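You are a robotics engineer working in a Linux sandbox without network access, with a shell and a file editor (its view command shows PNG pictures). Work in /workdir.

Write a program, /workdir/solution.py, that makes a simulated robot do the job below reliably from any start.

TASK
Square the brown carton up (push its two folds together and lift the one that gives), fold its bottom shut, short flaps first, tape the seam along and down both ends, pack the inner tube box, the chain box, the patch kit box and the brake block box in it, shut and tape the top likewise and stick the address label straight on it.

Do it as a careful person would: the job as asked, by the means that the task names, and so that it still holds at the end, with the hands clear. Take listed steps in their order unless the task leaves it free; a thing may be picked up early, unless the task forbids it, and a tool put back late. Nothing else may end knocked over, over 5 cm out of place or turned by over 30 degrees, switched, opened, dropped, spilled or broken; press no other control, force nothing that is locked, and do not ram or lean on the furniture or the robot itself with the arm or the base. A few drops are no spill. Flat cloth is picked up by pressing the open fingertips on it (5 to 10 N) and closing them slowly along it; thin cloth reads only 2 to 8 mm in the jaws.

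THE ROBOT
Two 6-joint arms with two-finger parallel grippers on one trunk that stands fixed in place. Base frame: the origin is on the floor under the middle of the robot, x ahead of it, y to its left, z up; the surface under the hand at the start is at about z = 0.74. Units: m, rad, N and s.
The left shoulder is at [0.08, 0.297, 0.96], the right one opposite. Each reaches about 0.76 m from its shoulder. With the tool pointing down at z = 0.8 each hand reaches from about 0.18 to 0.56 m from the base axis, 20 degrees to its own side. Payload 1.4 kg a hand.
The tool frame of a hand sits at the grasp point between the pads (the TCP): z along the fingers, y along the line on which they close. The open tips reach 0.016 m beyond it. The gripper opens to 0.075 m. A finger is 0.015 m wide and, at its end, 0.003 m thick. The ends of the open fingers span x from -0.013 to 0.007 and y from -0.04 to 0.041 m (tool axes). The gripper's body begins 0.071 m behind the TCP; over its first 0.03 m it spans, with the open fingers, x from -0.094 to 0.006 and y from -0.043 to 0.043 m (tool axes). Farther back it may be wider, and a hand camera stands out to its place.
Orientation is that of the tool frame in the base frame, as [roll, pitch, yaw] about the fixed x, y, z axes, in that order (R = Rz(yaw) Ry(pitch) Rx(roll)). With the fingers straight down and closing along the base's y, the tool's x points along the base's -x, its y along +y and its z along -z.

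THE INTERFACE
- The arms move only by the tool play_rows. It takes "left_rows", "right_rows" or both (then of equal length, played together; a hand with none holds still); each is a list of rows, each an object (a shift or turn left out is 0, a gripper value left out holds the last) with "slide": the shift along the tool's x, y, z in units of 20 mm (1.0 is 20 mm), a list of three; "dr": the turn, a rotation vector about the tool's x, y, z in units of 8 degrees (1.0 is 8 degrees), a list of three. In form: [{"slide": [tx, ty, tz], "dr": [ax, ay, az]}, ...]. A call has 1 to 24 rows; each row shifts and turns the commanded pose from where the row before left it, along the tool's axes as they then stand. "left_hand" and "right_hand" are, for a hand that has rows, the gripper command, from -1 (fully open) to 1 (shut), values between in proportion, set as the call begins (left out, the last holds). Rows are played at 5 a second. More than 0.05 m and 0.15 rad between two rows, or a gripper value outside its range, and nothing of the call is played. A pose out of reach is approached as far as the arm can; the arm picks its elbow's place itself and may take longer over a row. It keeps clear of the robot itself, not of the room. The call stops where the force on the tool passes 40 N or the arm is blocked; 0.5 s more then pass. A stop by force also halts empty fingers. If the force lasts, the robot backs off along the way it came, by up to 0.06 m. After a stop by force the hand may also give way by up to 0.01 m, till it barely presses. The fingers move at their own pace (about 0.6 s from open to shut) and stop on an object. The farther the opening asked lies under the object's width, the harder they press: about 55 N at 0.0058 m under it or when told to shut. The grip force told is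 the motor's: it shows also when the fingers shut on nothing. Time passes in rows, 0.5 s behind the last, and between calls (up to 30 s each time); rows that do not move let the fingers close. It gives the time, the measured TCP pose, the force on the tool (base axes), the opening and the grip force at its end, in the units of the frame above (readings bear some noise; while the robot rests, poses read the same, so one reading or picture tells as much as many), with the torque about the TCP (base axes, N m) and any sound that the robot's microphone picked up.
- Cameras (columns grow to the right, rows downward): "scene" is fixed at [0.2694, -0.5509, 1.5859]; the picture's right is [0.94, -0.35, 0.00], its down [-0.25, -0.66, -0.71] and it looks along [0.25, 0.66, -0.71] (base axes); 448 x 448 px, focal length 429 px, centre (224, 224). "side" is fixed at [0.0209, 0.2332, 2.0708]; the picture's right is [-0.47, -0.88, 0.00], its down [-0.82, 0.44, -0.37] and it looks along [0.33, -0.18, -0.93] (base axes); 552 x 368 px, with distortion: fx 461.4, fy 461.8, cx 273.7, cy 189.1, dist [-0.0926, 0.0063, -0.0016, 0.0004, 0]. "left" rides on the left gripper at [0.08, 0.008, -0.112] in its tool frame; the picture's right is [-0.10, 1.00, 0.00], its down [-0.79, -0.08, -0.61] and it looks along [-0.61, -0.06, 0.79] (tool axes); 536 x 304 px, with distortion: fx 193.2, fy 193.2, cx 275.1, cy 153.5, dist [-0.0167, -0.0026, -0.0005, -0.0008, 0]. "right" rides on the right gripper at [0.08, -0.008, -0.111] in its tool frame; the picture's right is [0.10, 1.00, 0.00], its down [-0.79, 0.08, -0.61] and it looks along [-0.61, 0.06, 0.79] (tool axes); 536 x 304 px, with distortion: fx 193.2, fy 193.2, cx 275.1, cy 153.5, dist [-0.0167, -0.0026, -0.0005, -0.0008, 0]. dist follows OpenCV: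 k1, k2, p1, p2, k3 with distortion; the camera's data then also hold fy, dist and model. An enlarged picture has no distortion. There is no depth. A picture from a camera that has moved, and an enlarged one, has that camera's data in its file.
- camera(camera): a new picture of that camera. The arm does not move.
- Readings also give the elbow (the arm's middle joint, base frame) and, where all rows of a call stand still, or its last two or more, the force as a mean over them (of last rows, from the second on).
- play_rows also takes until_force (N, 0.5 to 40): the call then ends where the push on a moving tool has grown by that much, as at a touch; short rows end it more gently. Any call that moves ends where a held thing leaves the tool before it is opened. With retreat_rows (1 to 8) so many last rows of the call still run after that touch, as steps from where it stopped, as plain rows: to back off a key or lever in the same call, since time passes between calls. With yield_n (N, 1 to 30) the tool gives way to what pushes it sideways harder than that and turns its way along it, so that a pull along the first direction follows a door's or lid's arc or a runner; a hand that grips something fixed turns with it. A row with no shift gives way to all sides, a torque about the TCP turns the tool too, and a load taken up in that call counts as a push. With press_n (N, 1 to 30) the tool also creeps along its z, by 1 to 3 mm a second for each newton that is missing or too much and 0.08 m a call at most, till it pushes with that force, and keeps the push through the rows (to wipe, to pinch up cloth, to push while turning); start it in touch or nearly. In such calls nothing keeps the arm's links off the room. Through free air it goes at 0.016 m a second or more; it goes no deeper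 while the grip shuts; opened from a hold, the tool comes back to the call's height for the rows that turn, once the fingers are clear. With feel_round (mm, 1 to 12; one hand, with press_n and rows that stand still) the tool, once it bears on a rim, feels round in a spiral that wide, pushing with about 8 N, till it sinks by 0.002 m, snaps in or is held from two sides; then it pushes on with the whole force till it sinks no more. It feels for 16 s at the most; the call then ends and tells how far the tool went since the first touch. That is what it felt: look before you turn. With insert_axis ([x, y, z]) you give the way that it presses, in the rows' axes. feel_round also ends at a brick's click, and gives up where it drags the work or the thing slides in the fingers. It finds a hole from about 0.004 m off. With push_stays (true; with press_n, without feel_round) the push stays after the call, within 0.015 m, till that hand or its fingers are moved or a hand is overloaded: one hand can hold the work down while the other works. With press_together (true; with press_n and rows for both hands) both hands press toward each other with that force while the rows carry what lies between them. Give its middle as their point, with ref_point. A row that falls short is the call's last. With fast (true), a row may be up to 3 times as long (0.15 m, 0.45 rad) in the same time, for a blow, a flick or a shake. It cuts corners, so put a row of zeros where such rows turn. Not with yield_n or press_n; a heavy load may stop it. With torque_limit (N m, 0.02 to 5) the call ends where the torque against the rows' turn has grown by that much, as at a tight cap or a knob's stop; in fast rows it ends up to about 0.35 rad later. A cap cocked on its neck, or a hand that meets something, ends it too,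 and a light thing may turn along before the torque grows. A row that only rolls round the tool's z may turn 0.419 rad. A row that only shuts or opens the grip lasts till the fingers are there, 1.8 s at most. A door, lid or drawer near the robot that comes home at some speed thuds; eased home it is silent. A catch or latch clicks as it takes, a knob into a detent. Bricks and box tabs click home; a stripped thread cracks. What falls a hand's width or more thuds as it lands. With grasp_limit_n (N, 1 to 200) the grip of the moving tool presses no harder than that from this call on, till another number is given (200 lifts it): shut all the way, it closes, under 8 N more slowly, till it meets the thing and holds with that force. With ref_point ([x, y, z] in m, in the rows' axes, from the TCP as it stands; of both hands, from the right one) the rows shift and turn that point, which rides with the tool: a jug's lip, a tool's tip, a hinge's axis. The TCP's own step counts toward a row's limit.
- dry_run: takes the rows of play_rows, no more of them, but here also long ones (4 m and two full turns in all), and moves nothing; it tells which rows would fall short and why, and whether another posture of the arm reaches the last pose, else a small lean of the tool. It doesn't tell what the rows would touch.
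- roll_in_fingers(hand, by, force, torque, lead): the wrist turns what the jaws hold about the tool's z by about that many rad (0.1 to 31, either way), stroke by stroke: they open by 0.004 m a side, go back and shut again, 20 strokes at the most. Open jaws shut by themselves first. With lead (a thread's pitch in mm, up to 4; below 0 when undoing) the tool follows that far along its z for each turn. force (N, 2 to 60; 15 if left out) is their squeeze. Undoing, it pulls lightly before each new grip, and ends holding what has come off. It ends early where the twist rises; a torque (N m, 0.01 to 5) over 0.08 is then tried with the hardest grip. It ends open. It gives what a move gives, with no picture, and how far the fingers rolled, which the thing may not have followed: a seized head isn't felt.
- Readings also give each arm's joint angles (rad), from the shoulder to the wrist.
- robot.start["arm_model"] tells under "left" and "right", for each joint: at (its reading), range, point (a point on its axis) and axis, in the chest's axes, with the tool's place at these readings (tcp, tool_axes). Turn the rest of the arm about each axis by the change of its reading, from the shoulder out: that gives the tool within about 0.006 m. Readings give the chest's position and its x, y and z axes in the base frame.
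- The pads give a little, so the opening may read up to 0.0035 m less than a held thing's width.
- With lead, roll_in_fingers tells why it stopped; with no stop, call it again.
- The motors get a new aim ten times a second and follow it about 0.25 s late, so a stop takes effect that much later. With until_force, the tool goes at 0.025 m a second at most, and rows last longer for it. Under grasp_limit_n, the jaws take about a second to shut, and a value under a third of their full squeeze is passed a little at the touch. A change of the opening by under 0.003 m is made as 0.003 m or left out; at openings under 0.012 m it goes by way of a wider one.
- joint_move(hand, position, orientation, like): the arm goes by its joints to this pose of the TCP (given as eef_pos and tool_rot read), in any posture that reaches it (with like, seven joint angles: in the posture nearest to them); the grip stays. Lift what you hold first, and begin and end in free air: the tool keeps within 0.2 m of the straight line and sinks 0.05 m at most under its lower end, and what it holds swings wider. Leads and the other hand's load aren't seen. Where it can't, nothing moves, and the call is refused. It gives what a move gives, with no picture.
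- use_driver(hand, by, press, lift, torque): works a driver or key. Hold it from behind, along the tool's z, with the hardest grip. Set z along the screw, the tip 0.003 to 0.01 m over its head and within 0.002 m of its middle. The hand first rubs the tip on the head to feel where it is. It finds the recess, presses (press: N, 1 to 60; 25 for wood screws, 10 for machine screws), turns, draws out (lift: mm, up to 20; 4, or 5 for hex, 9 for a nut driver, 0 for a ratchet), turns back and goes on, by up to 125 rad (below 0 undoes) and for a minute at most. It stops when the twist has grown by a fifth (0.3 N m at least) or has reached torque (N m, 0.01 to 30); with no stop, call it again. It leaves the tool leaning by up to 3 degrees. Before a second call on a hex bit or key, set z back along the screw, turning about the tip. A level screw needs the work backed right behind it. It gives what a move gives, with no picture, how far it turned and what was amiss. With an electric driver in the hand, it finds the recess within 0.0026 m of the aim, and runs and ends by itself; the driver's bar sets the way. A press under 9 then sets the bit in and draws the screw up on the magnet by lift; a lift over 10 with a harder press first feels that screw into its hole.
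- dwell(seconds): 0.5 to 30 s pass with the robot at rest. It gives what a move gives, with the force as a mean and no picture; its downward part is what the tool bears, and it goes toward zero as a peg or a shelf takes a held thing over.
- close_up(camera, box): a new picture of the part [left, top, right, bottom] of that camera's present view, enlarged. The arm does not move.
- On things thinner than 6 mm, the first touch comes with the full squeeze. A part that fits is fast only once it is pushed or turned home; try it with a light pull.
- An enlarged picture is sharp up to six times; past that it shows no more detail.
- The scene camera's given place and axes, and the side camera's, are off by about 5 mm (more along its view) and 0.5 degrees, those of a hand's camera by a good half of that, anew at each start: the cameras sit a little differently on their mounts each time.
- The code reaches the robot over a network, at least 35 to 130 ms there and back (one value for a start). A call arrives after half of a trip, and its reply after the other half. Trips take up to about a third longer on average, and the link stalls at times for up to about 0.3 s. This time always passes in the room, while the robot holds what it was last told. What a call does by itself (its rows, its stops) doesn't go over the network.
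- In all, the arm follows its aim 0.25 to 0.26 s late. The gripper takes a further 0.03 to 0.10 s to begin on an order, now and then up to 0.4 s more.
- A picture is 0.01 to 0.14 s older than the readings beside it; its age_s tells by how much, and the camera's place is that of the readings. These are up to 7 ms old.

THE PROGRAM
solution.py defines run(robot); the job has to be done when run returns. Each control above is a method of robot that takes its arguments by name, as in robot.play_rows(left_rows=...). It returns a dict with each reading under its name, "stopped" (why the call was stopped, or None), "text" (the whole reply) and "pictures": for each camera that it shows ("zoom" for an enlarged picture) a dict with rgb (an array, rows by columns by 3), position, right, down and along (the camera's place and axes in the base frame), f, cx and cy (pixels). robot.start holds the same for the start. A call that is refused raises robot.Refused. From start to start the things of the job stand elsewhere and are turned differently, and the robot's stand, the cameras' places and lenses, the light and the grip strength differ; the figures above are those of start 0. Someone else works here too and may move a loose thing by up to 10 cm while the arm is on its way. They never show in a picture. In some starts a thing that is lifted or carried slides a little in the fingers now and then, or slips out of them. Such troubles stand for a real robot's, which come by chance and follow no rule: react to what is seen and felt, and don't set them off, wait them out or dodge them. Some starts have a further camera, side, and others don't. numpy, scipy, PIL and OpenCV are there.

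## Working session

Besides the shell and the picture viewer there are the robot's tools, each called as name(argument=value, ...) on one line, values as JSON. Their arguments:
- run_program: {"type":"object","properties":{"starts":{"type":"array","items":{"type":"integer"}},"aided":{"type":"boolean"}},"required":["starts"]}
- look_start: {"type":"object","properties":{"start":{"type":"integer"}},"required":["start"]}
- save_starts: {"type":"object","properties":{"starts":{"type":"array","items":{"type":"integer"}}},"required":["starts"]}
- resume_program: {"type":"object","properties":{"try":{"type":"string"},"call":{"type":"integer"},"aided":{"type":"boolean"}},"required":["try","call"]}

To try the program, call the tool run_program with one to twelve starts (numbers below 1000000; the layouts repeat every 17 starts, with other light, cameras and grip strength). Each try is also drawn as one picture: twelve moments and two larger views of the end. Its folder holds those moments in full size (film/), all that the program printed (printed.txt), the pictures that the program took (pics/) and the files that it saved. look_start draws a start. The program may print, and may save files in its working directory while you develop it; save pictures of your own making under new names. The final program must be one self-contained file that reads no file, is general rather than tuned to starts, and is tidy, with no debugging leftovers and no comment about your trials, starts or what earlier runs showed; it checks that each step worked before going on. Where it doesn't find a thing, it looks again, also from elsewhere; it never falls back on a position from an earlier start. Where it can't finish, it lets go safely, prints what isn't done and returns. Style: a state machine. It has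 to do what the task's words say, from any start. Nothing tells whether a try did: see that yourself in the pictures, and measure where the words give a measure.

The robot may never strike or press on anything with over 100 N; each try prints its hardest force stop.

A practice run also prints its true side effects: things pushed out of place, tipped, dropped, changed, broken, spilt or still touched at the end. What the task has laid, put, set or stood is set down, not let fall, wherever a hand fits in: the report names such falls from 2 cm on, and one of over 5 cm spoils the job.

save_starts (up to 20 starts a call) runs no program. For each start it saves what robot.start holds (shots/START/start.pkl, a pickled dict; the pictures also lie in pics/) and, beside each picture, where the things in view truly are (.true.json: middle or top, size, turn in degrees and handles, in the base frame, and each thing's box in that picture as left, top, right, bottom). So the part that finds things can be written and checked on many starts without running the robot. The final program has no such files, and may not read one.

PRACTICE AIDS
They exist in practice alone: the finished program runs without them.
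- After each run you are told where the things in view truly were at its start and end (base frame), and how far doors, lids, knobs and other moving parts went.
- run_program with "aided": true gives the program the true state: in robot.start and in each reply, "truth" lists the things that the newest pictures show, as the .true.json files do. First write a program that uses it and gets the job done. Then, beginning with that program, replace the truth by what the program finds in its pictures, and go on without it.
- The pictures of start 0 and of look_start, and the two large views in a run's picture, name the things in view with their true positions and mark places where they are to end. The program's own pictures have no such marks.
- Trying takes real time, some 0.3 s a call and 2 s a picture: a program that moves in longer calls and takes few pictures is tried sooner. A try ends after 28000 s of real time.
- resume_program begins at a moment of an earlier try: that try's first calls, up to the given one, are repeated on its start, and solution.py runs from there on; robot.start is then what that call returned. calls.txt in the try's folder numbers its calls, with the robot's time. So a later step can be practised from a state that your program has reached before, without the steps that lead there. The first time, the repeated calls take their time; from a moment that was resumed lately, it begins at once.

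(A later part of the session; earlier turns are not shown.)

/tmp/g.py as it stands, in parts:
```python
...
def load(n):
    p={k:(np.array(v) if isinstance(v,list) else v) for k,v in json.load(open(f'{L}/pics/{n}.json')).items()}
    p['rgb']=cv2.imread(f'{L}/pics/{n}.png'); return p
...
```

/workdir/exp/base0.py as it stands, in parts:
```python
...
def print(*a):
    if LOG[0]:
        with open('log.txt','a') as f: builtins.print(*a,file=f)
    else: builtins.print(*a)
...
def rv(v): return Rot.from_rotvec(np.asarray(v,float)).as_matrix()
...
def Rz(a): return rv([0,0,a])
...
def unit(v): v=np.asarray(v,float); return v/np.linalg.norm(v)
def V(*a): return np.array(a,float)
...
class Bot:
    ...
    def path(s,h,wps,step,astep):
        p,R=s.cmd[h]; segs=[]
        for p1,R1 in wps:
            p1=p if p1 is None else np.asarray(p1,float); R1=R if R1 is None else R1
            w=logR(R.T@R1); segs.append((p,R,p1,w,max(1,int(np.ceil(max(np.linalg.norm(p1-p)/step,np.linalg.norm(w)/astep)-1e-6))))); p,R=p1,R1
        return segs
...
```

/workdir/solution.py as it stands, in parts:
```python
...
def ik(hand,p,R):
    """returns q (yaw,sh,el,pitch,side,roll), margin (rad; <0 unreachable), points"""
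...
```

View /workdir/view/a.png

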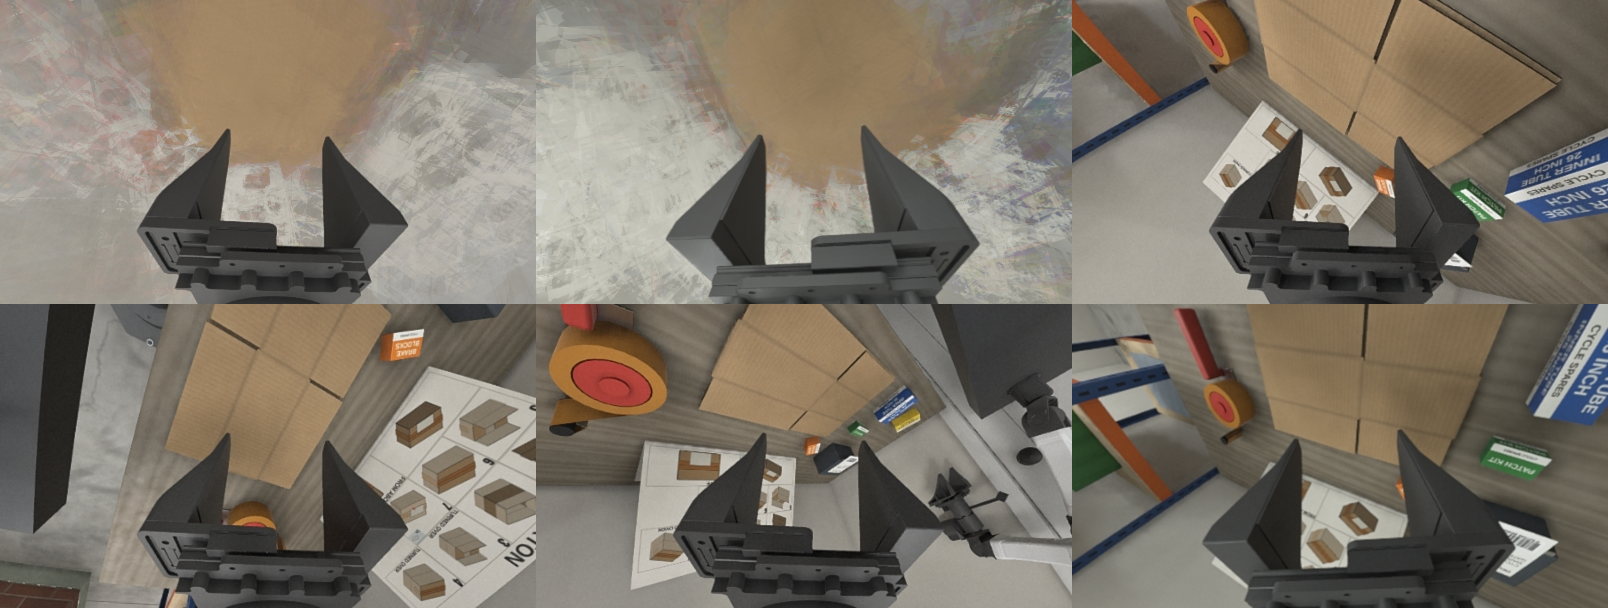

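View /workdir/view/b.png

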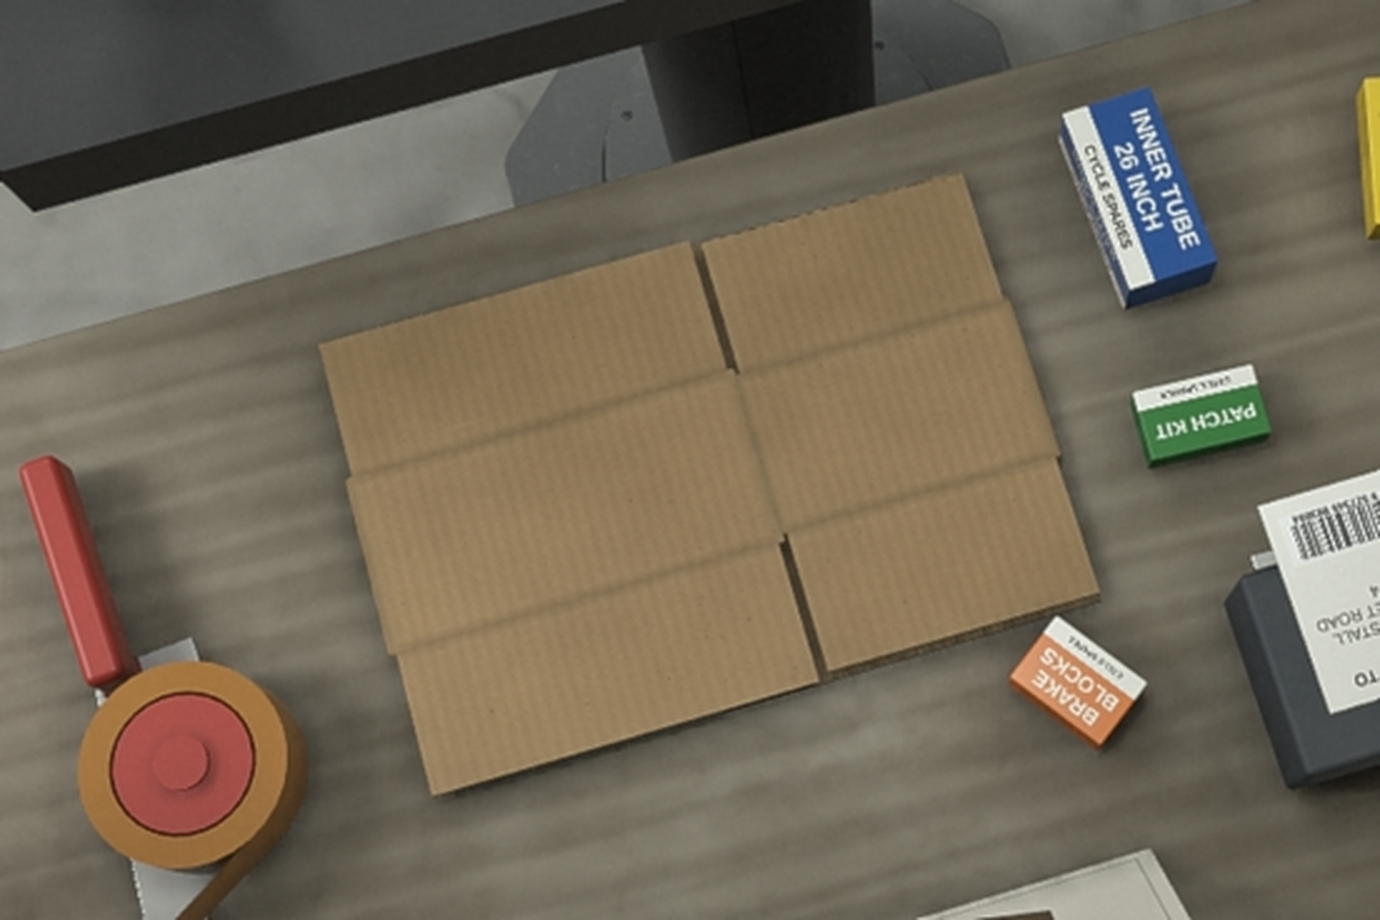

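```bash
cd /workdir; cat > exp/calfit.py <<'E'
import sys; sys.path.insert(0,'/workdir/exp')
from base0 import *
import cv2
from scipy.optimize import least_squares
from scipy.ndimage import map_coordinates, gaussian_filter
def segs(g):
    a,bb,c,d,e=g  # long flap tip, short flap tip, long inset, short inset
    zt=0.7526; zl=lambda x: 0.747+(x+.11)/.16*0.0056
    P=lambda x,y,z=None:[x,y,zl(x) if z is None else z]
    # ccw seen from above, inside on left
    S=[(P(-.11+d,-bb),P(.05-d,-bb)),(P(.05+c,-a,zt),P(.27-c,-a,zt)),(P(.27-c,-a,zt),P(.27-c,-.052,zt)),(P(.27+e,-.05,zt),P(.27+e,.05,zt)),(P(.27-c,.052,zt),P(.27-c,a,zt)),
       (P(.27-c,a,zt),P(.05+c,a,zt)),(P(.05-d,bb),P(-.11+d,bb)),(P(-.11+d,bb),P(-.11+d,.05)),(P(-.11-e,.046),P(-.11-e,-.046)),(P(-.11+d,-.05),P(-.11+d,-bb)),
       (P(.05-d,-bb),P(.05-d,-.05)),(P(.05+c,-.052,zt),P(.05+c,-a,zt)),(P(.05-d,.05),P(.05-d,bb)),(P(.05+c,a,zt),P(.05+c,.052,zt))]
    X=[];T=[]
    for (p,q),n in zip(S,[14,20,8,8,8,20,14,8,8,8,6,6,6,6]):
        p,q=V(*p),V(*q)
        for t in np.linspace(.08,.92,n): X.append(p+(q-p)*t); T.append(unit(q-p))
    return np.array(X),np.array(T)
def moved(p,x):
    R=rv(x[3:]); q=dict(p); q['position']=p['position']+x[:3]
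    for k in('right','down','along'): q[k]=R@p[k]
    return q
def proj(p,X):
    d=np.array(X,float)-p['position']; z=d@p['along']
    x,y=d@p['right']/z, d@p['down']/z
    if 'dist' in p:
        k=p['dist']; r2=np.minimum(x*x+y*y,5); s=1+k[0]*r2+k[1]*r2*r2; x,y=x*s+2*k[2]*x*y+k[3]*(r2+2*x*x),y*s+k[2]*(r2+2*y*y)+2*k[3]*x*y
    return np.stack([p['cx']+p['f']*x-.5,p['cy']+p.get('fy',p['f'])*y-.5],-1)
G0=[.1302,.1265,.002,.002,0.]
def fit(p,O,mask,sig=(.015,.07)):
    X,T=segs(G0); Rc=Rz(-90*D); X=X@Rc.T+O; T=T@Rc.T; N3=np.cross(T,[0,0,1])
    im=p['rgb'].astype(float); ch=gaussian_filter(im[...,0]-im[...,2],1.); lum=gaussian_filter(im[...,:2].mean(2),.5)
    x=np.zeros(6); H,W=ch.shape
    for rad in (30,16,8,4,3,2,2):
        q=moved(p,x); u=proj(q,X); t=proj(q,X+1e-3*T)-u; t/=np.linalg.norm(t,axis=1)[:,None]; n=np.c_[t[:,1],-t[:,0]]
        n*=np.sign(((proj(q,X+1e-3*N3)-u)*n).sum(1))[:,None]
        s=np.arange(-rad,rad+.01,.25 if rad>3 else .1); f=ch if rad>3 else lum
        def smp(f,o): U=u[:,None]+(s+o)[None,:,None]*n[:,None]; return map_coordinates(f,[U[...,1],U[...,0]],order=1,cval=np.nan)
        g=smp(f,-1)-smp(f,1); g[~(smp(mask,0)<.01)]=0; g=np.nan_to_num(g)
        i=g.argmax(1); ok=(g.max(1)>6)&(i>0)&(i<len(s)-1)
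        if rad>4: ok[-24:]=False
        tg=u+s[i][:,None]*n
        def res(x): return np.r_[((proj(moved(p,x),X[ok])-tg[ok])*n[ok]).sum(1)/(rad/8),x[:3]/sig[0],x[3:]/sig[1]]
        r=least_squares(res,x,loss='cauchy',x_scale=.01); x=r.x
    e=r.fun[:-6]*rad/8
    return x,ok,tg,n,np.median(np.abs(e))
if __name__=='__main__':
  for st in (3,8,14):
    data,z,truth,am=pickle.load(open(f'runs/005_start{st}/cal.pkl','rb'))
    O=V(*truth['brown carton']['centre'][:2],0); obs=[]
    for p in z:
        x,ok,tg,n,e=fit(p,O,np.zeros(p['rgb'].shape[:2]),(.006,.01)); print(st,'fixed',(x[:3]*1e3).round(1),(x[3:]/D).round(2),ok.sum(),round(e,2))
    for h in('right','left'):
        ds=[d for d in data if d[0]==h]
        m=(np.percentile(np.array([d[1]['rgb'][...,0] for d in ds]),85,axis=0)<105).astype(np.uint8); m[:100]=0; m=cv2.dilate(m,np.ones((9,9),np.uint8)).astype(float)
        for k,(_,p,r,c) in enumerate(ds):
            x,ok,tg,n,e=fit(p,O,m); P=V(*r[h+'_eef_pos']); R=Rot.from_euler('xyz',r[h+'_tool_rot']).as_matrix()
            dp=x[:3]+(rv(x[3:])-np.eye(3))@(P-p['position'])
            if k%3==0: print(st,h[0],np.round(r[h+'_joint angles'],1)[[0,1,3,4,5,6]],'dTCP',(dp*1e3).round(1),'rot',(x[3:]/D).round(1),'tool',(R.T@x[3:]/D).round(1),ok.sum(),round(e,2))
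            obs.append((h,{a:b for a,b in p.items() if a!='rgb'},r,c,x,ok,tg,n,e))
    pickle.dump((obs,O),open(f'/tmp/obs{st}.pkl','wb'))
E
python3 exp/calfit.py
```

```text
3 fixed [-2.5 -2.   9.8] [-0.56  0.75 -0.42] 55 0.12
3 fixed [  0.1  63.  -29.6] [-2.57  0.   -0.28] 139 0.48
3 r [0.4 0.1 1.7 1.1 1.7 0.7] dTCP [ -0.9 -14.   -2.1] rot [-1.6  6.7 -1.9] tool [3.7 6.  1.2] 120 0.25
3 r [ 0.2 -0.2  2.   0.9  1.4  1. ] dTCP [-0.6 -2.5 -4.4] rot [-0.   7.8 -2. ] tool [6.2 3.9 3.3] 113 0.17
3 r [-0.2  0.3  2.   0.6  0.9  0.1] dTCP [ 1.4 -1.8 -0.2] rot [ 2.6  7.5 -1.6] tool [-0.2  5.2  6.2] 90 0.19
3 r [ 0.3  0.2  2.   0.6  1.4 -0.9] dTCP [  1.   -9.5 -10. ] rot [-0.3  6.4 -1.9] tool [-4.8  3.2  3.5] 86 0.24
3 r [ 0.4 -0.1  1.8  1.1  1.6 -1.1] dTCP [  2.8 -11.6  -9.6] rot [-0.6  6.2 -2.1] tool [-5.8  2.   2.3] 102 0.27
3 r [-0.1  0.6  1.5  1.1  0.9 -1.2] dTCP [ 5.8 -5.2 -0.4] rot [ 1.6  7.1 -1.9] tool [-4.8  1.   5.8] 100 0.3
3 r [-0.3  0.4  1.8  1.   0.9  0.8] dTCP [7.1 0.7 4.6] rot [ 3.3  7.1 -1.7] tool [3.  4.2 6.1] 94 0.31
3 r [0.4 0.3 1.5 1.2 1.7 1.6] dTCP [-0.5 -4.7 -5.9] rot [-2.3  6.4 -2.8] tool [ 7.1 -0.   2. ] 93 0.19
3 r [ 0.5 -0.3  2.7  0.   1.9  1.5] dTCP [  1.6  -9.4 -20.7] rot [-1.2  6.7 -1.4] tool [6.8 1.5 0.4] 87 0.18
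3 r [0.7 0.7 1.3 1.1 2.1 0.6] dTCP [  8.1 -14.8   2.6] rot [-3.2  5.8 -2.9] tool [ 3.   6.5 -0.7] 75 0.24
3 l [0.1 1.  1.1 1.2 0.5 0.1] dTCP [ 9.4 -1.4 -2.3] rot [0.5 6.  2.6] tool [ 0.5  0.8 -6.5] 108 0.21
3 l [0.9 0.6 1.4 0.7 1.7 0.9] dTCP [ 5.2  6.6 -9.1] rot [0.3 3.2 4.4] tool [-2.1  1.7 -4.8] 93 0.2
3 l [0.4 0.8 1.4 0.5 0.8 0.9] dTCP [12.3  3.8 -7.4] rot [0.6 6.3 2.9] tool [-1.2  1.9 -6.6] 84 0.2
3 l [0.5 0.7 1.1 1.1 1.1 1.4] dTCP [13.3  8.3 -9.7] rot [0.5 5.4 3.9] tool [-2.2  1.4 -6.2] 104 0.19
3 l [0.5 0.8 1.3 0.6 1.  1.7] dTCP [ 10.9   5.9 -11.5] rot [1.8 5.4 4. ] tool [-2.1 -0.8 -6.6] 81 0.26
3 l [1.1 0.7 1.2 0.8 2.  1.7] dTCP [11.2  6.4 -8.5] rot [0.  2.6 4.4] tool [-3.1  0.1 -4.1] 99 0.17
3 l [0.8 0.2 2.  0.2 1.5 1.9] dTCP [ 13.6   6.3 -10.1] rot [0.6 4.6 4.5] tool [-2.7 -1.7 -5.6] 93 0.21
3 l [ 0.7  0.5  2.  -0.   1.3  1.4] dTCP [12.   6.1 -6.4] rot [-0.   5.7  3.7] tool [-2.6  0.8 -6.2] 96 0.17
3 l [ 0.5  0.3  2.2 -0.2  1.1  1.8] dTCP [14.5  7.2 -7.3] rot [-0.4  6.1  3.1] tool [-2.3 -0.1 -6.5] 101 0.25
3 l [0.9 0.9 0.8 1.1 1.6 0.6] dTCP [ 9.1  7.6 -8.9] rot [0.3 3.5 4.7] tool [-0.9  2.7 -5.2] 96 0.26
8 fixed [ 10.2  -2.5 -10.9] [0.31 0.22 0.6 ] 116 0.17
8 fixed [-69.3  -1.7  13.7] [ 0.06 -2.6   0.15] 139 0.29
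8 r [0.6 0.6 1.3 1.3 1.7 0.8] dTCP [-6.9 -5.3  2.5] rot [-1.3 -1.5 -2.2] tool [ 1.  -1.5  2.3] 85 0.23
8 r [1.  0.7 1.3 1.3 2.2 0.8] dTCP [ 0.5 -2.9  4.8] rot [ 0.1 -2.5 -1.5] tool [ 1.1 -1.2  2.4] 95 0.18
8 r [-0.1 -0.2  2.4  0.6  1.   0.9] dTCP [-0.5 -1.  -0.5] rot [-0.5  3.2 -2.7] tool [ 2.2 -0.4  3.5] 103 0.19
8 r [0.  0.1 1.9 1.  1.1 1. ] dTCP [ 0.5 -4.6 -2.2] rot [-0.8  2.6 -2.4] tool [ 1.8 -0.2  3.2] 103 0.27
8 r [0.3 0.1 2.1 0.6 1.5 1.3] dTCP [-0.7 -1.5 -1.8] rot [-1.5  0.6 -3.2] tool [ 1.4 -1.8  2.8] 85 0.09
8 r [-0.3  0.4  2.2  0.5  0.7  0.6] dTCP [-1.7  0.6 -1.3] rot [-0.4  4.1 -1.4] tool [2.1 0.2 3.7] 94 0.24
8 r [-0.3  0.2  1.7  1.4  1.  -0.8] dTCP [-2.2 -4.8 -6.4] rot [-0.7  2.7 -1.6] tool [0.3 1.6 2.8] 121 0.2
8 r [ 0.   0.4  1.8  0.9  0.9 -1. ] dTCP [-30.3  -9.1 -18.2] rot [-1.7 -5.8 -2.2] tool [ 6.  -1.6 -1.6] 77 0.23
8 r [-0.1 -0.   2.3  0.7  0.9 -1.1] dTCP [-15.3  -6.1 -28.1] rot [-0.4 -3.4 -1.9] tool [ 3.6 -1.4 -0.8] 77 0.27
8 r [ 0.6 -0.1  1.8  1.2  1.7 -0.8] dTCP [  6.2 -13.1   1.2] rot [-0.2  0.5 -2.8] tool [-0.2  1.1  2.7] 98 0.24
8 l [ 0.   0.8  1.4  1.3  0.5 -0.1] dTCP [  5.5 -13.1  -5. ] rot [-1.  -0.5 -0.4] tool [0.9 0.2 0.8] 97 0.2
8 l [ 0.8  0.7  1.2  0.9  1.3 -0.4] dTCP [  0.1  -3.8 -14.1] rot [ 0.7  0.9 -1.3] tool [1.1 1.1 0.9] 80 0.18
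8 l [0.7 0.3 2.  0.2 1.3 0.1] dTCP [  6.3  -1.8 -11. ] rot [ 1.2  1.1 -1. ] tool [0.2 1.9 0.4] 99 0.26
8 l [0.4 0.5 1.7 0.7 0.9 0.6] dTCP [ 6.6 -3.4 -9.3] rot [-0.1  1.  -1. ] tool [-0.1  1.4  0.1] 82 0.21
8 l [0.5 0.4 1.5 0.9 1.1 1.4] dTCP [ 10.    2.3 -13.9] rot [-0.5  1.8 -1.5] tool [-1.4  1.9  0.3] 107 0.18
8 l [0.2 1.  1.4 0.9 0.5 1.3] dTCP [ 1.7 -3.1 -8.1] rot [-0.7 -0.9  0.1] tool [0.6 0.4 0.9] 103 0.21
8 l [0.6 0.2 1.6 1.  1.3 1.9] dTCP [ 15.2   6.3 -14. ] rot [-0.1  2.7 -1.6] tool [-2.9  1.2  0.1] 108 0.29
8 l [ 0.6  0.3  2.3 -0.1  1.2  1.3] dTCP [ 15.3  -0.1 -10.6] rot [ 0.6  2.1 -1.7] tool [-1.7  2.1  0.1] 89 0.22
8 l [0.5 0.6 1.8 0.5 1.  1.7] dTCP [  8.4   2.  -14.2] rot [-0.3  1.7 -1.1] tool [-1.7  1.1 -0.2] 79 0.28
8 l [ 0.6  0.9  1.   1.1  0.9 -1.6] dTCP [-8.8 -1.5 -7.8] rot [ 0.7  0.  -0.7] tool [0.8 0.5 0.3] 93 0.27
14 fixed [  7.4 -13.8 -11.9] [0.82 0.18 0.31] 134 0.27
14 fixed [-66.    0.9   8.1] [-0.04 -3.44  0.13] 134 0.2
14 r [0.7 0.1 1.8 1.1 1.8 0.9] dTCP [ 6.  -1.6 -2.5] rot [1.2 1.1 0.8] tool [-1.1  1.4 -0.5] 108 0.26
14 r [1.  0.7 1.3 1.3 2.2 0.8] dTCP [ 6.  -0.7 -6.7] rot [ 1.   1.2 -0.5] tool [-1.2  1.1  0.2] 96 0.21
14 r [0.  0.1 1.9 1.  1.2 1.1] dTCP [ 3.1 -9.4 -5.7] rot [ 2.4 -0.7  1. ] tool [-1.5  1.9 -0.9] 102 0.24
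14 r [-0.3  0.1  2.   1.   0.9  0.8] dTCP [ 6.2 -8.3 -5.6] rot [ 1.8 -1.3  0.4] tool [-1.7  1.3 -0.8] 104 0.25
14 r [-0.1  0.1  2.3  0.4  0.9  0.2] dTCP [12.4 -5.2 -2.4] rot [ 1.7 -1.1  1.3] tool [-2.1  0.2 -1.1] 73 0.17
14 r [0.3 0.1 2.1 0.6 1.5 1.3] dTCP [ 2.9 -7.4 -4.2] rot [ 1.4 -0.   0.7] tool [-0.8  1.4 -0.3] 83 0.12
14 r [-0.2  0.2  1.7  1.3  1.  -0.6] dTCP [11.9  0.4 -7.3] rot [ 2.  -2.5  0.5] tool [-1.2 -2.5 -1.6] 104 0.24
14 r [-0.3  0.   1.8  1.3  1.  -0.9] dTCP [13.7  0.3 -5.3] rot [ 1.9 -2.4  0.4] tool [-0.5 -2.8 -1.3] 114 0.23
14 r [-0.2  0.2  2.   1.   0.8 -1.8] dTCP [-20.6 -10.8  -4.1] rot [ 1.6 -9.4  0.1] tool [ 6.8 -1.9 -6.4] 88 0.2
14 r [ 0.9 -0.1  2.3  0.5  2.  -0.6] dTCP [ 7.6  4.9 -3.6] rot [1.6 0.9 1.3] tool [-1.3 -1.9 -0.2] 76 0.23
14 l [ 0.   0.8  1.4  1.3  0.5 -0.2] dTCP [8.3 1.4 4.5] rot [-0.8  4.2  1.4] tool [ 1.4  1.1 -4.1] 119 0.2
14 l [ 0.8  0.7  1.2  0.9  1.3 -0.4] dTCP [ 3.3 12.7 -5.8] rot [1.8 3.8 1.4] tool [ 2.3  2.8 -2.6] 88 0.2
14 l [0.7 0.3 2.  0.2 1.3 0.1] dTCP [ 3.1 13.5 -8. ] rot [1.6 4.1 1.2] tool [-0.   3.5 -2.9] 95 0.2
14 l [0.4 0.5 1.7 0.7 0.9 0.6] dTCP [ 8.6 11.  -0.7] rot [0.3 5.4 0.9] tool [-0.7  3.4 -4.2] 85 0.24
14 l [0.5 0.4 1.5 0.9 1.1 1.4] dTCP [ 9.7 13.6 -3.7] rot [0.3 5.2 1.2] tool [-3.   2.4 -3.8] 105 0.19
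14 l [0.2 1.  1.4 0.9 0.5 1.2] dTCP [ 7.9  7.7 -0.3] rot [-0.5  4.3  1.8] tool [-0.1  1.6 -4.4] 104 0.22
14 l [0.6 0.2 1.6 1.  1.3 1.9] dTCP [11.8  9.9 -6.2] rot [1.7 5.3 1.5] tool [-4.5 -0.5 -3.5] 97 0.19
14 l [ 0.6  0.3  2.3 -0.1  1.2  1.3] dTCP [11.2 14.  -8.1] rot [0.6 5.2 0.3] tool [-3.2  2.6 -3.3] 81 0.21
14 l [0.5 0.6 1.8 0.4 1.  1.7] dTCP [ 4.7 10.5 -3.7] rot [1.5 4.1 1.8] tool [-2.5 -0.5 -3.9] 73 0.22
14 l [ 0.6  0.9  1.   1.1  0.9 -1.6] dTCP [-0.2 14.7 -0.7] rot [2.  3.3 1.8] tool [ 1.8  0.1 -3.9] 99 0.23
```

```bash
cd /workdir; cat > exp/calfit2.py <<'E'
import sys; sys.path.insert(0,'/workdir/exp')
from calfit import *
def axes(h,p,R):
    q,m,(S,E,J4,W)=ik(h,p,R); b=V(0.06,0.3 if h=='left' else -0.3,0.96); n=V(-np.sin(q[0]),np.cos(q[0]),0); x0=np.cross(n,unit(W-J4))
    A=np.array([V(0,0,1),n,n,n,-x0,R[:,2]]); P=np.array([b,S,E,J4,W,W])
    masses=[(1,1.47,(S+E)/2),(2,.98,(E+J4)/2),(3,.47,W-.05*x0),(4,.35,W+.03*R[:,2]),(5,.6,W+.09*R[:,2]+.004*R[:,0])]
    tau=np.array([sum(A[j]@np.cross(c-P[j],V(0,0,-9.81*m)) for k,m,c in masses if k>=j) for j in range(6)])
    return A,P,tau,q
def basis(h,r,cam,terms):
    p=V(*r[h+'_eef_pos']); R=Rot.from_euler('xyz',r[h+'_tool_rot']).as_matrix()
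    A,P,tau,q=axes(h,p,R); J=np.c_[np.cross(A,cam-P),A].T
    B=[J*.05,np.r_[R,np.zeros((3,3))]*.003,np.r_[np.zeros((3,3)),R]*.005]
    if 'c' in terms: B.append((J*tau*V(0,.002,.002,.01,.01,.01))[:,1:5])
    if 'b' in terms: B.append((J*np.tanh(tau/V(1,.3,.3,.05,.05,.01))*.01)[:,3:])
    if 'f' in terms:
        Jt=np.c_[np.cross(A,p-P),A]; fr=Jt@np.r_[r[h+'_mean force'],r[h+'_wrist_torque']]
        B.append(J*np.tanh(fr/V(.5,.5,.5,.1,.1,.05))*.01)
    if 'g' in terms: B.append(J*(q-V(0,.4,1.7,.7,0,0))*.01)
    if 't' in terms: B.append(np.eye(6)*V(.003,.003,.003,.01,.01,.01))
    return np.hstack(B)
for st in (3,8,14):
  obs,O=pickle.load(open(f'/tmp/obs{st}.pkl','rb'))
  for h in('right','left'):
    ob=[o for o in obs if o[0]==h]
    for terms in ('','c','cb','cf','cg','ct'):
        Bs=[basis(h,o[2],o[1]['position'],terms) for o in ob]; n=Bs[0].shape[1]
        X=segs(G0)[0]@Rz(-90*D).T+O
        # linearise each picture about its own fit
        Ls=[]
        for o in ob:
            f=lambda x:((proj(moved(o[1],x),X[o[5]])-o[6][o[5]])*o[7][o[5]]).sum(1)
            Jx=np.array([(f(o[4]+1e-6*e)-f(o[4]))/1e-6 for e in np.eye(6)]).T
            Ls.append(np.linalg.cholesky(Jx.T@Jx/len(Jx)+1e-6*np.eye(6)).T)
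        w=np.ones(len(ob))
        for it in range(15):
            A=np.vstack([wi*L@B/.2 for wi,L,B in zip(w,Ls,Bs)]+[np.eye(n)]); y=np.concatenate([wi*L@o[4]/.2 for wi,L,o in zip(w,Ls,ob)]+[np.zeros(n)])
            th=np.linalg.lstsq(A,y,rcond=None)[0]; e=np.array([np.linalg.norm(L@(B@th-o[4])) for L,B,o in zip(Ls,Bs,ob)]); w=1/(1+(e/(2*np.median(e)))**2)
        print(st,h[0],'%3s'%terms,'px med %.2f p80 %.2f'%(np.median(e),np.percentile(e,80)),'off',(th[:6]*.05/D).round(1),'mnt',(th[6:9]*3).round(1),(th[9:12]*.005/D).round(1),th[12:].round(1))
E
python3 exp/calfit2.py
```

```text
3 r     px med 1.78 p80 3.11 off [-1.9  1.4 -3.5  7.1  1.3  0.6] mnt [-0.4 -1.  14.4] [0.4 0.4 0. ] []
3 r   c px med 0.98 p80 1.30 off [-1.4  6.  -3.3  6.8  0.8  1. ] mnt [ 0.7 -2.3  6.5] [0.4 0.3 0.1] [-2.9 -3.2  1.  -3.7]
3 r  cb px med 0.98 p80 1.29 off [-1.4  6.  -3.2  6.3  0.8  0.9] mnt [ 0.7 -2.3  6.6] [0.4 0.3 0.1] [-2.9 -3.3  1.  -3.8  0.9  0.  -0.2]
3 r  cf px med 1.02 p80 1.27 off [-1.4  6.  -3.2  6.8  0.8  1. ] mnt [ 0.7 -2.4  6.5] [0.4 0.3 0.1] [-3.  -3.3  1.  -3.9 -0.1 -0.   0.   0.   0.1 -0. ]
3 r  cg px med 0.87 p80 1.28 off [-1.4  4.6 -6.2  8.3  0.9  1. ] mnt [ 1.7 -2.8  7.7] [0.3 0.2 0.1] [-0.9 -0.  -0.4 -0.6 -0.9 -2.   0.8 -1.   0.7 -0.3]
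3 r  ct px med 0.55 p80 0.64 off [-0.8  1.8 -1.5  6.2  1.   1.5] mnt [ 2.2 -4.  -1.4] [0.1 0.1 0.1] [-0.6  0.2  0.8  0.6  7.2 -0.  -0.3 -0.   0.   0.1]
3 l     px med 0.71 p80 0.88 off [ 1.4  1.1 -0.7  2.1 -0.6 -3.8] mnt [-4.  -2.6  4.5] [-0.1  0.1  0. ] []
3 l   c px med 0.61 p80 0.80 off [ 1.3  1.1 -1.9  2.  -0.4 -3.9] mnt [-4.9 -1.6  4.1] [ 0.1  0.2 -0. ] [0.1 1.5 0.7 0.1]
3 l  cb px med 0.61 p80 0.74 off [ 1.2  1.  -1.9  1.8 -0.4 -3.9] mnt [-4.9 -1.6  4.1] [ 0.1  0.3 -0. ] [ 0.2  1.4  0.8 -0.4  0.3  0.2  0. ]
3 l  cf px med 0.53 p80 0.75 off [ 1.2  1.5 -2.2  2.2 -0.4 -3.9] mnt [-4.6 -1.3  3. ] [ 0.2  0.2 -0. ] [ 0.   1.4  0.7  0.4  0.2  0.  -0.  -0.   0.1  0.2]
3 l  cg px med 0.62 p80 0.80 off [ 1.   0.6 -2.1  2.1 -0.4 -4. ] mnt [-4.6 -0.9  3.2] [ 0.2  0.2 -0. ] [ 0.9  1.2  0.8 -0.5 -0.5 -1.2 -0.1 -0.1 -0.6 -0.2]
3 l  ct px med 0.51 p80 0.65 off [ 0.2  1.5 -1.5  1.9 -0.3 -4.4] mnt [-3.5 -1.9  2.6] [ 0.1  0.1 -0. ] [-0.   1.1  0.1 -0.3  2.7  1.9  0.2  0.2  0.3  1. ]
8 r     px med 0.80 p80 1.08 off [ 0.1 -0.1  0.1  0.4 -1.8  2.7] mnt [ 3.  -2.1  0.3] [-0.   0.   0.1] []
8 r   c px med 0.57 p80 0.84 off [ 0.2  0.9 -0.3  0.5 -1.9  2.8] mnt [ 3.  -2.3 -1.3] [0.  0.  0.1] [-0.5 -0.4  0.5 -1.1]
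8 r  cb px med 0.55 p80 0.75 off [ 0.2  0.9 -0.3  0.5 -1.9  2.8] mnt [ 3.3 -2.2 -1.2] [ 0.  -0.   0.1] [-0.5 -0.5  0.3 -1.5  0.1  0.1  0. ]
8 r  cf px med 0.55 p80 0.78 off [ 0.3  0.9 -0.1  0.5 -1.9  2.8] mnt [ 3.  -2.5 -1.1] [-0.   0.1  0.1] [-0.5 -0.8  0.5 -1.2 -0.   0.   0.  -0.1  0.1 -0. ]
8 r  cg px med 0.57 p80 0.74 off [ 0.3  0.8 -0.4  0.9 -1.9  2.9] mnt [ 3.2 -2.8 -1. ] [-0.1  0.   0.1] [-0.4 -0.5  0.2  0.2 -0.1 -0.8 -0.6 -0.9  0.6 -0.2]
8 r  ct px med 0.47 p80 0.65 off [ 1.1  0.3  0.3  0.2 -2.   3.4] mnt [ 3.9 -2.9 -1.2] [-0.1 -0.1  0.1] [-0.2 -0.1  0.7 -0.1  1.9 -1.4  0.6  0.1  0.1 -0.3]
8 l     px med 0.64 p80 1.00 off [ 1.   0.9 -0.3  1.2 -1.1  1.9] mnt [-5.2 -5.1 10.6] [-0.2  0.2  0.1] []
8 l   c px med 0.53 p80 0.98 off [ 0.9  1.  -1.3  1.2 -0.9  1.9] mnt [-5.1 -3.8 10.6] [-0.   0.2  0.1] [-0.1  1.2  0.3  0.3]
8 l  cb px med 0.53 p80 0.98 off [ 0.9  1.  -1.2  1.3 -1.   1.9] mnt [-5.2 -3.8 10.8] [-0.   0.2  0.1] [-0.1  1.1  0.4  0.2 -0.2  0.1 -0.3]
8 l  cf px med 0.48 p80 1.00 off [ 0.9  1.1 -1.3  1.2 -1.   1.9] mnt [-5.5 -3.7 10.3] [-0.1  0.2  0.1] [-0.   1.1  0.4  0.2  0.   0.  -0.1  0.1  0.  -0.1]
8 l  cg px med 0.50 p80 0.92 off [ 0.7  1.2 -1.6  1.4 -1.   1.8] mnt [-5.  -3.1 10.4] [0.1 0.1 0.1] [-0.1  1.3  0.3 -0.  -0.3 -0.6 -0.6 -0.7 -0.5 -0.3]
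8 l  ct px med 0.46 p80 0.89 off [ 0.2  0.6 -0.8  1.4 -1.   1.4] mnt [-5.  -3.4  9.2] [0.  0.1 0.1] [ 0.   1.1 -0.   0.4  2.   0.8 -0.4  0.  -0.2  0.3]
14 r     px med 0.62 p80 0.80 off [-0.9  0.3  0.3 -1.1  2.2 -1.5] mnt [-6.9 -2.8  2.4] [ 0.4 -0.   0. ] []
14 r   c px med 0.55 p80 0.73 off [-0.8 -0.4 -0.  -1.3  2.1 -1.5] mnt [-7.1 -3.5  3. ] [0.3 0.  0.1] [0.5 1.  0.2 0.3]
14 r  cb px med 0.53 p80 0.69 off [-0.8 -0.3 -0.1 -1.3  2.1 -1.4] mnt [-6.6 -3.5  2.9] [ 0.3 -0.1  0.1] [ 0.5  1.  -0.  -0.3  0.2  0.2  0.3]
14 r  cf px med 0.50 p80 0.77 off [-0.8 -0.3 -0.1 -1.2  2.1 -1.5] mnt [-6.8 -3.8  3. ] [0.2 0.  0.1] [ 0.6  0.9  0.3  0.3  0.   0.  -0.1  0.1  0.1 -0.3]
14 r  cg px med 0.53 p80 0.75 off [-0.7  0.3  0.4 -1.6  2.1 -1.4] mnt [-6.9 -3.4  1.2] [ 0.3 -0.1  0.1] [ 0.   0.6  0.4  0.4 -0.3 -0.3 -0.9 -0.3  0.3  0.2]
14 r  ct px med 0.53 p80 0.75 off [-0.5 -0.1 -0.1 -1.2  2.1 -1.2] mnt [-7.2 -3.4  3.6] [0.3 0.  0.1] [ 0.3  0.6  0.1 -0.6 -0.4 -0.8 -0.2 -0.1  0.1 -0.1]
14 l     px med 0.84 p80 1.24 off [ 2.2  0.4  0.2  2.7 -1.5 -0.1] mnt [-3.2 -3.4  1.9] [-0.5  0.4  0.1] []
14 l   c px med 0.70 p80 1.08 off [ 1.9  1.6 -1.4  3.2 -1.1 -0.2] mnt [-2.4 -1.   0.6] [-0.1  0.3  0. ] [-0.5  0.7  0.5 -0.5]
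14 l  cb px med 0.65 p80 1.01 off [ 1.9  1.3 -1.3  3.3 -1.2 -0.2] mnt [-2.5 -0.8  1.2] [-0.1  0.3  0. ] [-0.3  0.6  0.8 -0.8 -0.4  0.3 -0.2]
14 l  cf px med 0.61 p80 1.10 off [ 1.9  1.6 -1.4  3.1 -1.2 -0.2] mnt [-2.9 -0.8 -0.3] [-0.1  0.3  0. ] [-0.4  0.7  0.5 -0.7  0.1  0.  -0.2  0.2  0.1 -0. ]
14 l  cg px med 0.64 p80 1.06 off [ 1.5  2.1 -2.2  3.5 -1.3 -0.3] mnt [-1.9 -0.1 -1.4] [ 0.   0.2 -0. ] [-0.4  1.1  0.3  0.5 -1.1 -1.1 -0.8 -1.   0.1 -0.1]
14 l  ct px med 0.52 p80 0.85 off [ 0.8  0.8 -0.4  3.  -1.1 -0.9] mnt [-2.  -0.7 -0. ] [-0.   0.2  0. ] [-0.1  0.7  0.5  0.9  3.7  1.3  0.5 -0.4  0.1  0.5]
```

```bash
cd /workdir; python3 - <<'E'
s=open('exp/calfit2.py').read()
s=s.replace("B.append(np.eye(6)*V(.003,.003,.003,.01,.01,.01))","B.append(np.eye(6)[:,:3]*.02)")
s=s.replace("    return np.hstack(B)","    if 'l' in terms: B.append(np.r_[np.array([unit(P[i+1]-P[i]) for i in range(4)]).T,np.zeros((3,4))]*.002)\n    if 'n' in terms: B.append(np.r_[A[1],0,0,0][:,None]*.002)\n    return np.hstack(B)")
s=s.replace("('','c','cb','cf','cg','ct')","('t','ct','ctf','ctg','ctln')")
open('exp/calfit2.py','w').write(s)
E
python3 exp/calfit2.py
```

```text
3 r   t px med 0.53 p80 0.66 off [-0.8  0.4 -0.5  6.8  1.   1.4] mnt [ 1.1 -3.6 -8.5] [0.2 0.1 0.1] [ 1.4  0.1 -0.5]
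3 r  ct px med 0.47 p80 0.62 off [-0.7  0.7 -1.   6.4  1.   1.5] mnt [ 2.1 -4.3 -4.5] [0.1 0.1 0.1] [-0.   0.7  0.7  1.1  1.3  0.  -0.2]
3 r ctf px med 0.46 p80 0.60 off [-0.7  0.6 -1.   6.4  1.   1.5] mnt [ 2.1 -4.3 -4.8] [0.1 0.1 0.1] [ 0.   0.6  0.7  1.   0.   0.1 -0.  -0.   0.1 -0.   1.3  0.  -0.2]
3 r ctg px med 0.47 p80 0.64 off [-0.7  0.3 -0.5  6.1  1.   1.5] mnt [ 2.  -4.2 -3.8] [0.1 0.1 0.1] [ 0.3  0.3  1.   0.8  0.4 -0.1  0.3  0.5 -0.2  0.   1.3  0.  -0.1]
3 r ctln px med 0.44 p80 0.61 off [-0.7  0.3 -0.5  6.5  1.   1.5] mnt [ 2.3 -4.1 -2.7] [0.1 0.  0.1] [ 0.2  0.2  0.6  1.3  1.2  0.  -0.3  1.3  0.7  0.1 -1.  -0.2]
3 l   t px med 0.66 p80 0.77 off [ 0.6  1.  -0.6  2.3 -0.5 -4.5] mnt [-2.5 -1.4  3. ] [ 0.  -0.1 -0. ] [ 0.4  0.2 -0.1]
3 l  ct px med 0.56 p80 0.73 off [ 0.4  0.6 -1.5  2.  -0.4 -4.7] mnt [-2.9 -0.9  3.1] [ 0.1 -0.  -0. ] [ 0.3  1.5  0.7  0.3  0.5  0.2 -0. ]
3 l ctf px med 0.48 p80 0.64 off [ 0.5  0.7 -1.6  2.3 -0.4 -4.5] mnt [-3.2 -0.8  1.5] [ 0.2 -0.  -0. ] [ 0.4  1.3  0.6  0.4  0.1  0.  -0.  -0.   0.2  0.2  0.4  0.1 -0.1]
3 l ctg px med 0.58 p80 0.71 off [ 0.3  0.3 -1.2  1.7 -0.3 -4.7] mnt [-2.9 -0.6  3.8] [ 0.1 -0.  -0. ] [ 0.9  0.9  1.  -0.7  0.1 -0.8  0.2  0.4 -0.5  0.1  0.5  0.3  0.1]
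3 l ctln px med 0.59 p80 0.66 off [ 0.3  0.6 -1.1  1.9 -0.3 -4.8] mnt [-3.1 -1.1  3.4] [ 0.1  0.  -0. ] [ 0.3  1.3  0.4 -0.1  0.5  0.4  0.   0.6  0.   0.4  0.3 -1.4]
8 r   t px med 0.54 p80 0.68 off [ 1.1 -0.5  0.8  0.4 -1.7  3.6] mnt [ 4.  -2.7 -4.8] [-0.  -0.1  0.1] [ 0.4 -0.2 -0.1]
8 r  ct px med 0.48 p80 0.64 off [ 1.2  0.2  0.3  0.2 -1.8  3.6] mnt [ 4.2 -3.3 -1.2] [-0.1 -0.1  0.1] [-0.1  0.   0.7  0.2  0.3 -0.2  0.1]
8 r ctf px med 0.48 p80 0.62 off [ 1.2 -0.   0.5  0.3 -1.8  3.6] mnt [ 3.9 -3.5 -2.1] [-0.1 -0.   0.1] [ 0.  -0.3  0.7  0.2 -0.1  0.   0.  -0.1  0.1 -0.1  0.4 -0.2  0. ]
8 r ctg px med 0.47 p80 0.63 off [ 1.2 -0.4  1.2 -0.2 -1.8  3.7] mnt [ 4.  -3.4 -2.5] [-0.1 -0.1  0.1] [ 0.2 -0.4  1.   0.5  0.2 -0.4 -0.2  0.3  0.2 -0.   0.4 -0.2  0.1]
8 r ctln px med 0.46 p80 0.63 off [ 1.2 -0.3  0.7  0.3 -1.8  3.7] mnt [ 4.3 -3.2 -1.5] [-0.1 -0.1  0.1] [ 0.1 -0.4  0.8  0.4  0.4 -0.2  0.   0.9  0.  -0.6 -0.3 -0.3]
8 l   t px med 0.53 p80 0.98 off [ 0.3  0.6 -0.4  1.5 -1.   1.3] mnt [-4.6 -3.9  9.5] [-0.1  0.1  0.1] [ 0.3  0.1 -0.1]
8 l  ct px med 0.48 p80 0.93 off [ 0.2  0.2 -0.8  1.3 -1.   1.2] mnt [-4.8 -3.1  9.3] [0.  0.1 0.1] [ 0.3  1.2  0.3  0.5  0.4  0.1 -0.1]
8 l ctf px med 0.46 p80 0.91 off [ 0.2  0.1 -0.8  1.3 -1.   1.2] mnt [-5.1 -3.1  9. ] [-0.   0.1  0.1] [ 0.4  1.2  0.3  0.3  0.   0.  -0.1  0.1  0.1 -0.2  0.4  0.1 -0.1]
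8 l ctg px med 0.46 p80 0.83 off [ 0.2 -0.1 -0.5  1.6 -1.   1.1] mnt [-5. -3.  8.] [0.  0.1 0.1] [ 0.1  1.2 -0.   0.  -0.  -0.2 -0.9 -1.  -0.3 -0.1  0.4  0.  -0.2]
8 l ctln px med 0.47 p80 0.82 off [ 0.1  0.1 -0.6  1.2 -0.9  1.1] mnt [-5.  -3.1  6.4] [0.  0.1 0.1] [ 0.2  0.9  0.5  0.2  0.5  0.1 -0.1 -0.1 -0.9 -0.9  0.9 -0.6]
14 r   t px med 0.56 p80 0.75 off [-0.6  0.1  0.1 -1.   2.2 -1.2] mnt [-7.  -3.   4.5] [ 0.4 -0.   0.1] [-0.1 -0.1 -0. ]
14 r  ct px med 0.54 p80 0.76 off [-0.6 -0.1 -0.1 -1.2  2.1 -1.2] mnt [-7.1 -3.2  3.9] [0.3 0.  0.1] [ 0.3  0.6  0.1 -0.3 -0.1 -0.1 -0. ]
14 r ctf px med 0.49 p80 0.75 off [-0.6 -0.2 -0.1 -1.   2.1 -1.2] mnt [-6.8 -3.5  3. ] [ 0.3 -0.   0.1] [ 0.4  0.3  0.3 -0.5  0.   0.1 -0.1  0.1  0.1 -0.3 -0.  -0.1 -0.1]
14 r ctg px med 0.51 p80 0.77 off [-0.4  0.1  0.5 -1.5  2.1 -1.1] mnt [-6.7 -3.4  1.5] [ 0.3 -0.1  0.1] [ 0.1  0.3  0.4  0.3 -0.3 -0.4 -0.8 -0.2  0.4  0.2  0.  -0.1 -0. ]
14 r ctln px med 0.51 p80 0.82 off [-0.5 -0.2  0.1 -1.1  2.2 -1.1] mnt [-6.8 -3.2  1.7] [ 0.4 -0.1  0.1] [ 0.3  0.1  0.4 -0.1  0.1 -0.1 -0.1  0.1 -0.6 -1.4  0.3 -0.3]
14 l   t px med 0.58 p80 0.91 off [ 0.8  0.3  0.2  3.2 -1.4 -1.2] mnt [-1.3 -0.8 -2. ] [-0.1  0.1  0. ] [ 0.7  0.2 -0.1]
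14 l  ct px med 0.59 p80 0.89 off [ 0.6  0.1 -0.2  2.9 -1.3 -1.4] mnt [-1.7  0.   0.2] [-0.   0.2 -0. ] [0.1 0.8 0.6 0.9 0.7 0.2 0. ]
14 l ctf px med 0.53 p80 0.83 off [ 0.7 -0.  -0.1  2.9 -1.4 -1.3] mnt [-2.1  0.1 -1.1] [-0.   0.2 -0. ] [ 0.3  0.7  0.6  0.7  0.   0.1 -0.1  0.1  0.1  0.   0.7  0.2 -0. ]
14 l ctg px med 0.58 p80 0.87 off [ 0.6  0.2  0.3  2.8 -1.4 -1.3] mnt [-1.8 -0.1 -0.7] [-0.   0.2 -0. ] [-0.1  0.6  0.5  0.7  0.   0.1 -0.4 -0.3 -0.2  0.1  0.8  0.2 -0. ]
14 l ctln px med 0.56 p80 0.82 off [ 0.6  0.5  0.1  2.9 -1.3 -1.3] mnt [-1.8  0.2 -1. ] [ 0.   0.2 -0. ] [-0.1  0.3  0.4  0.7  0.8  0.3 -0.   0.3  0.  -0.7  0.2 -1. ]
```

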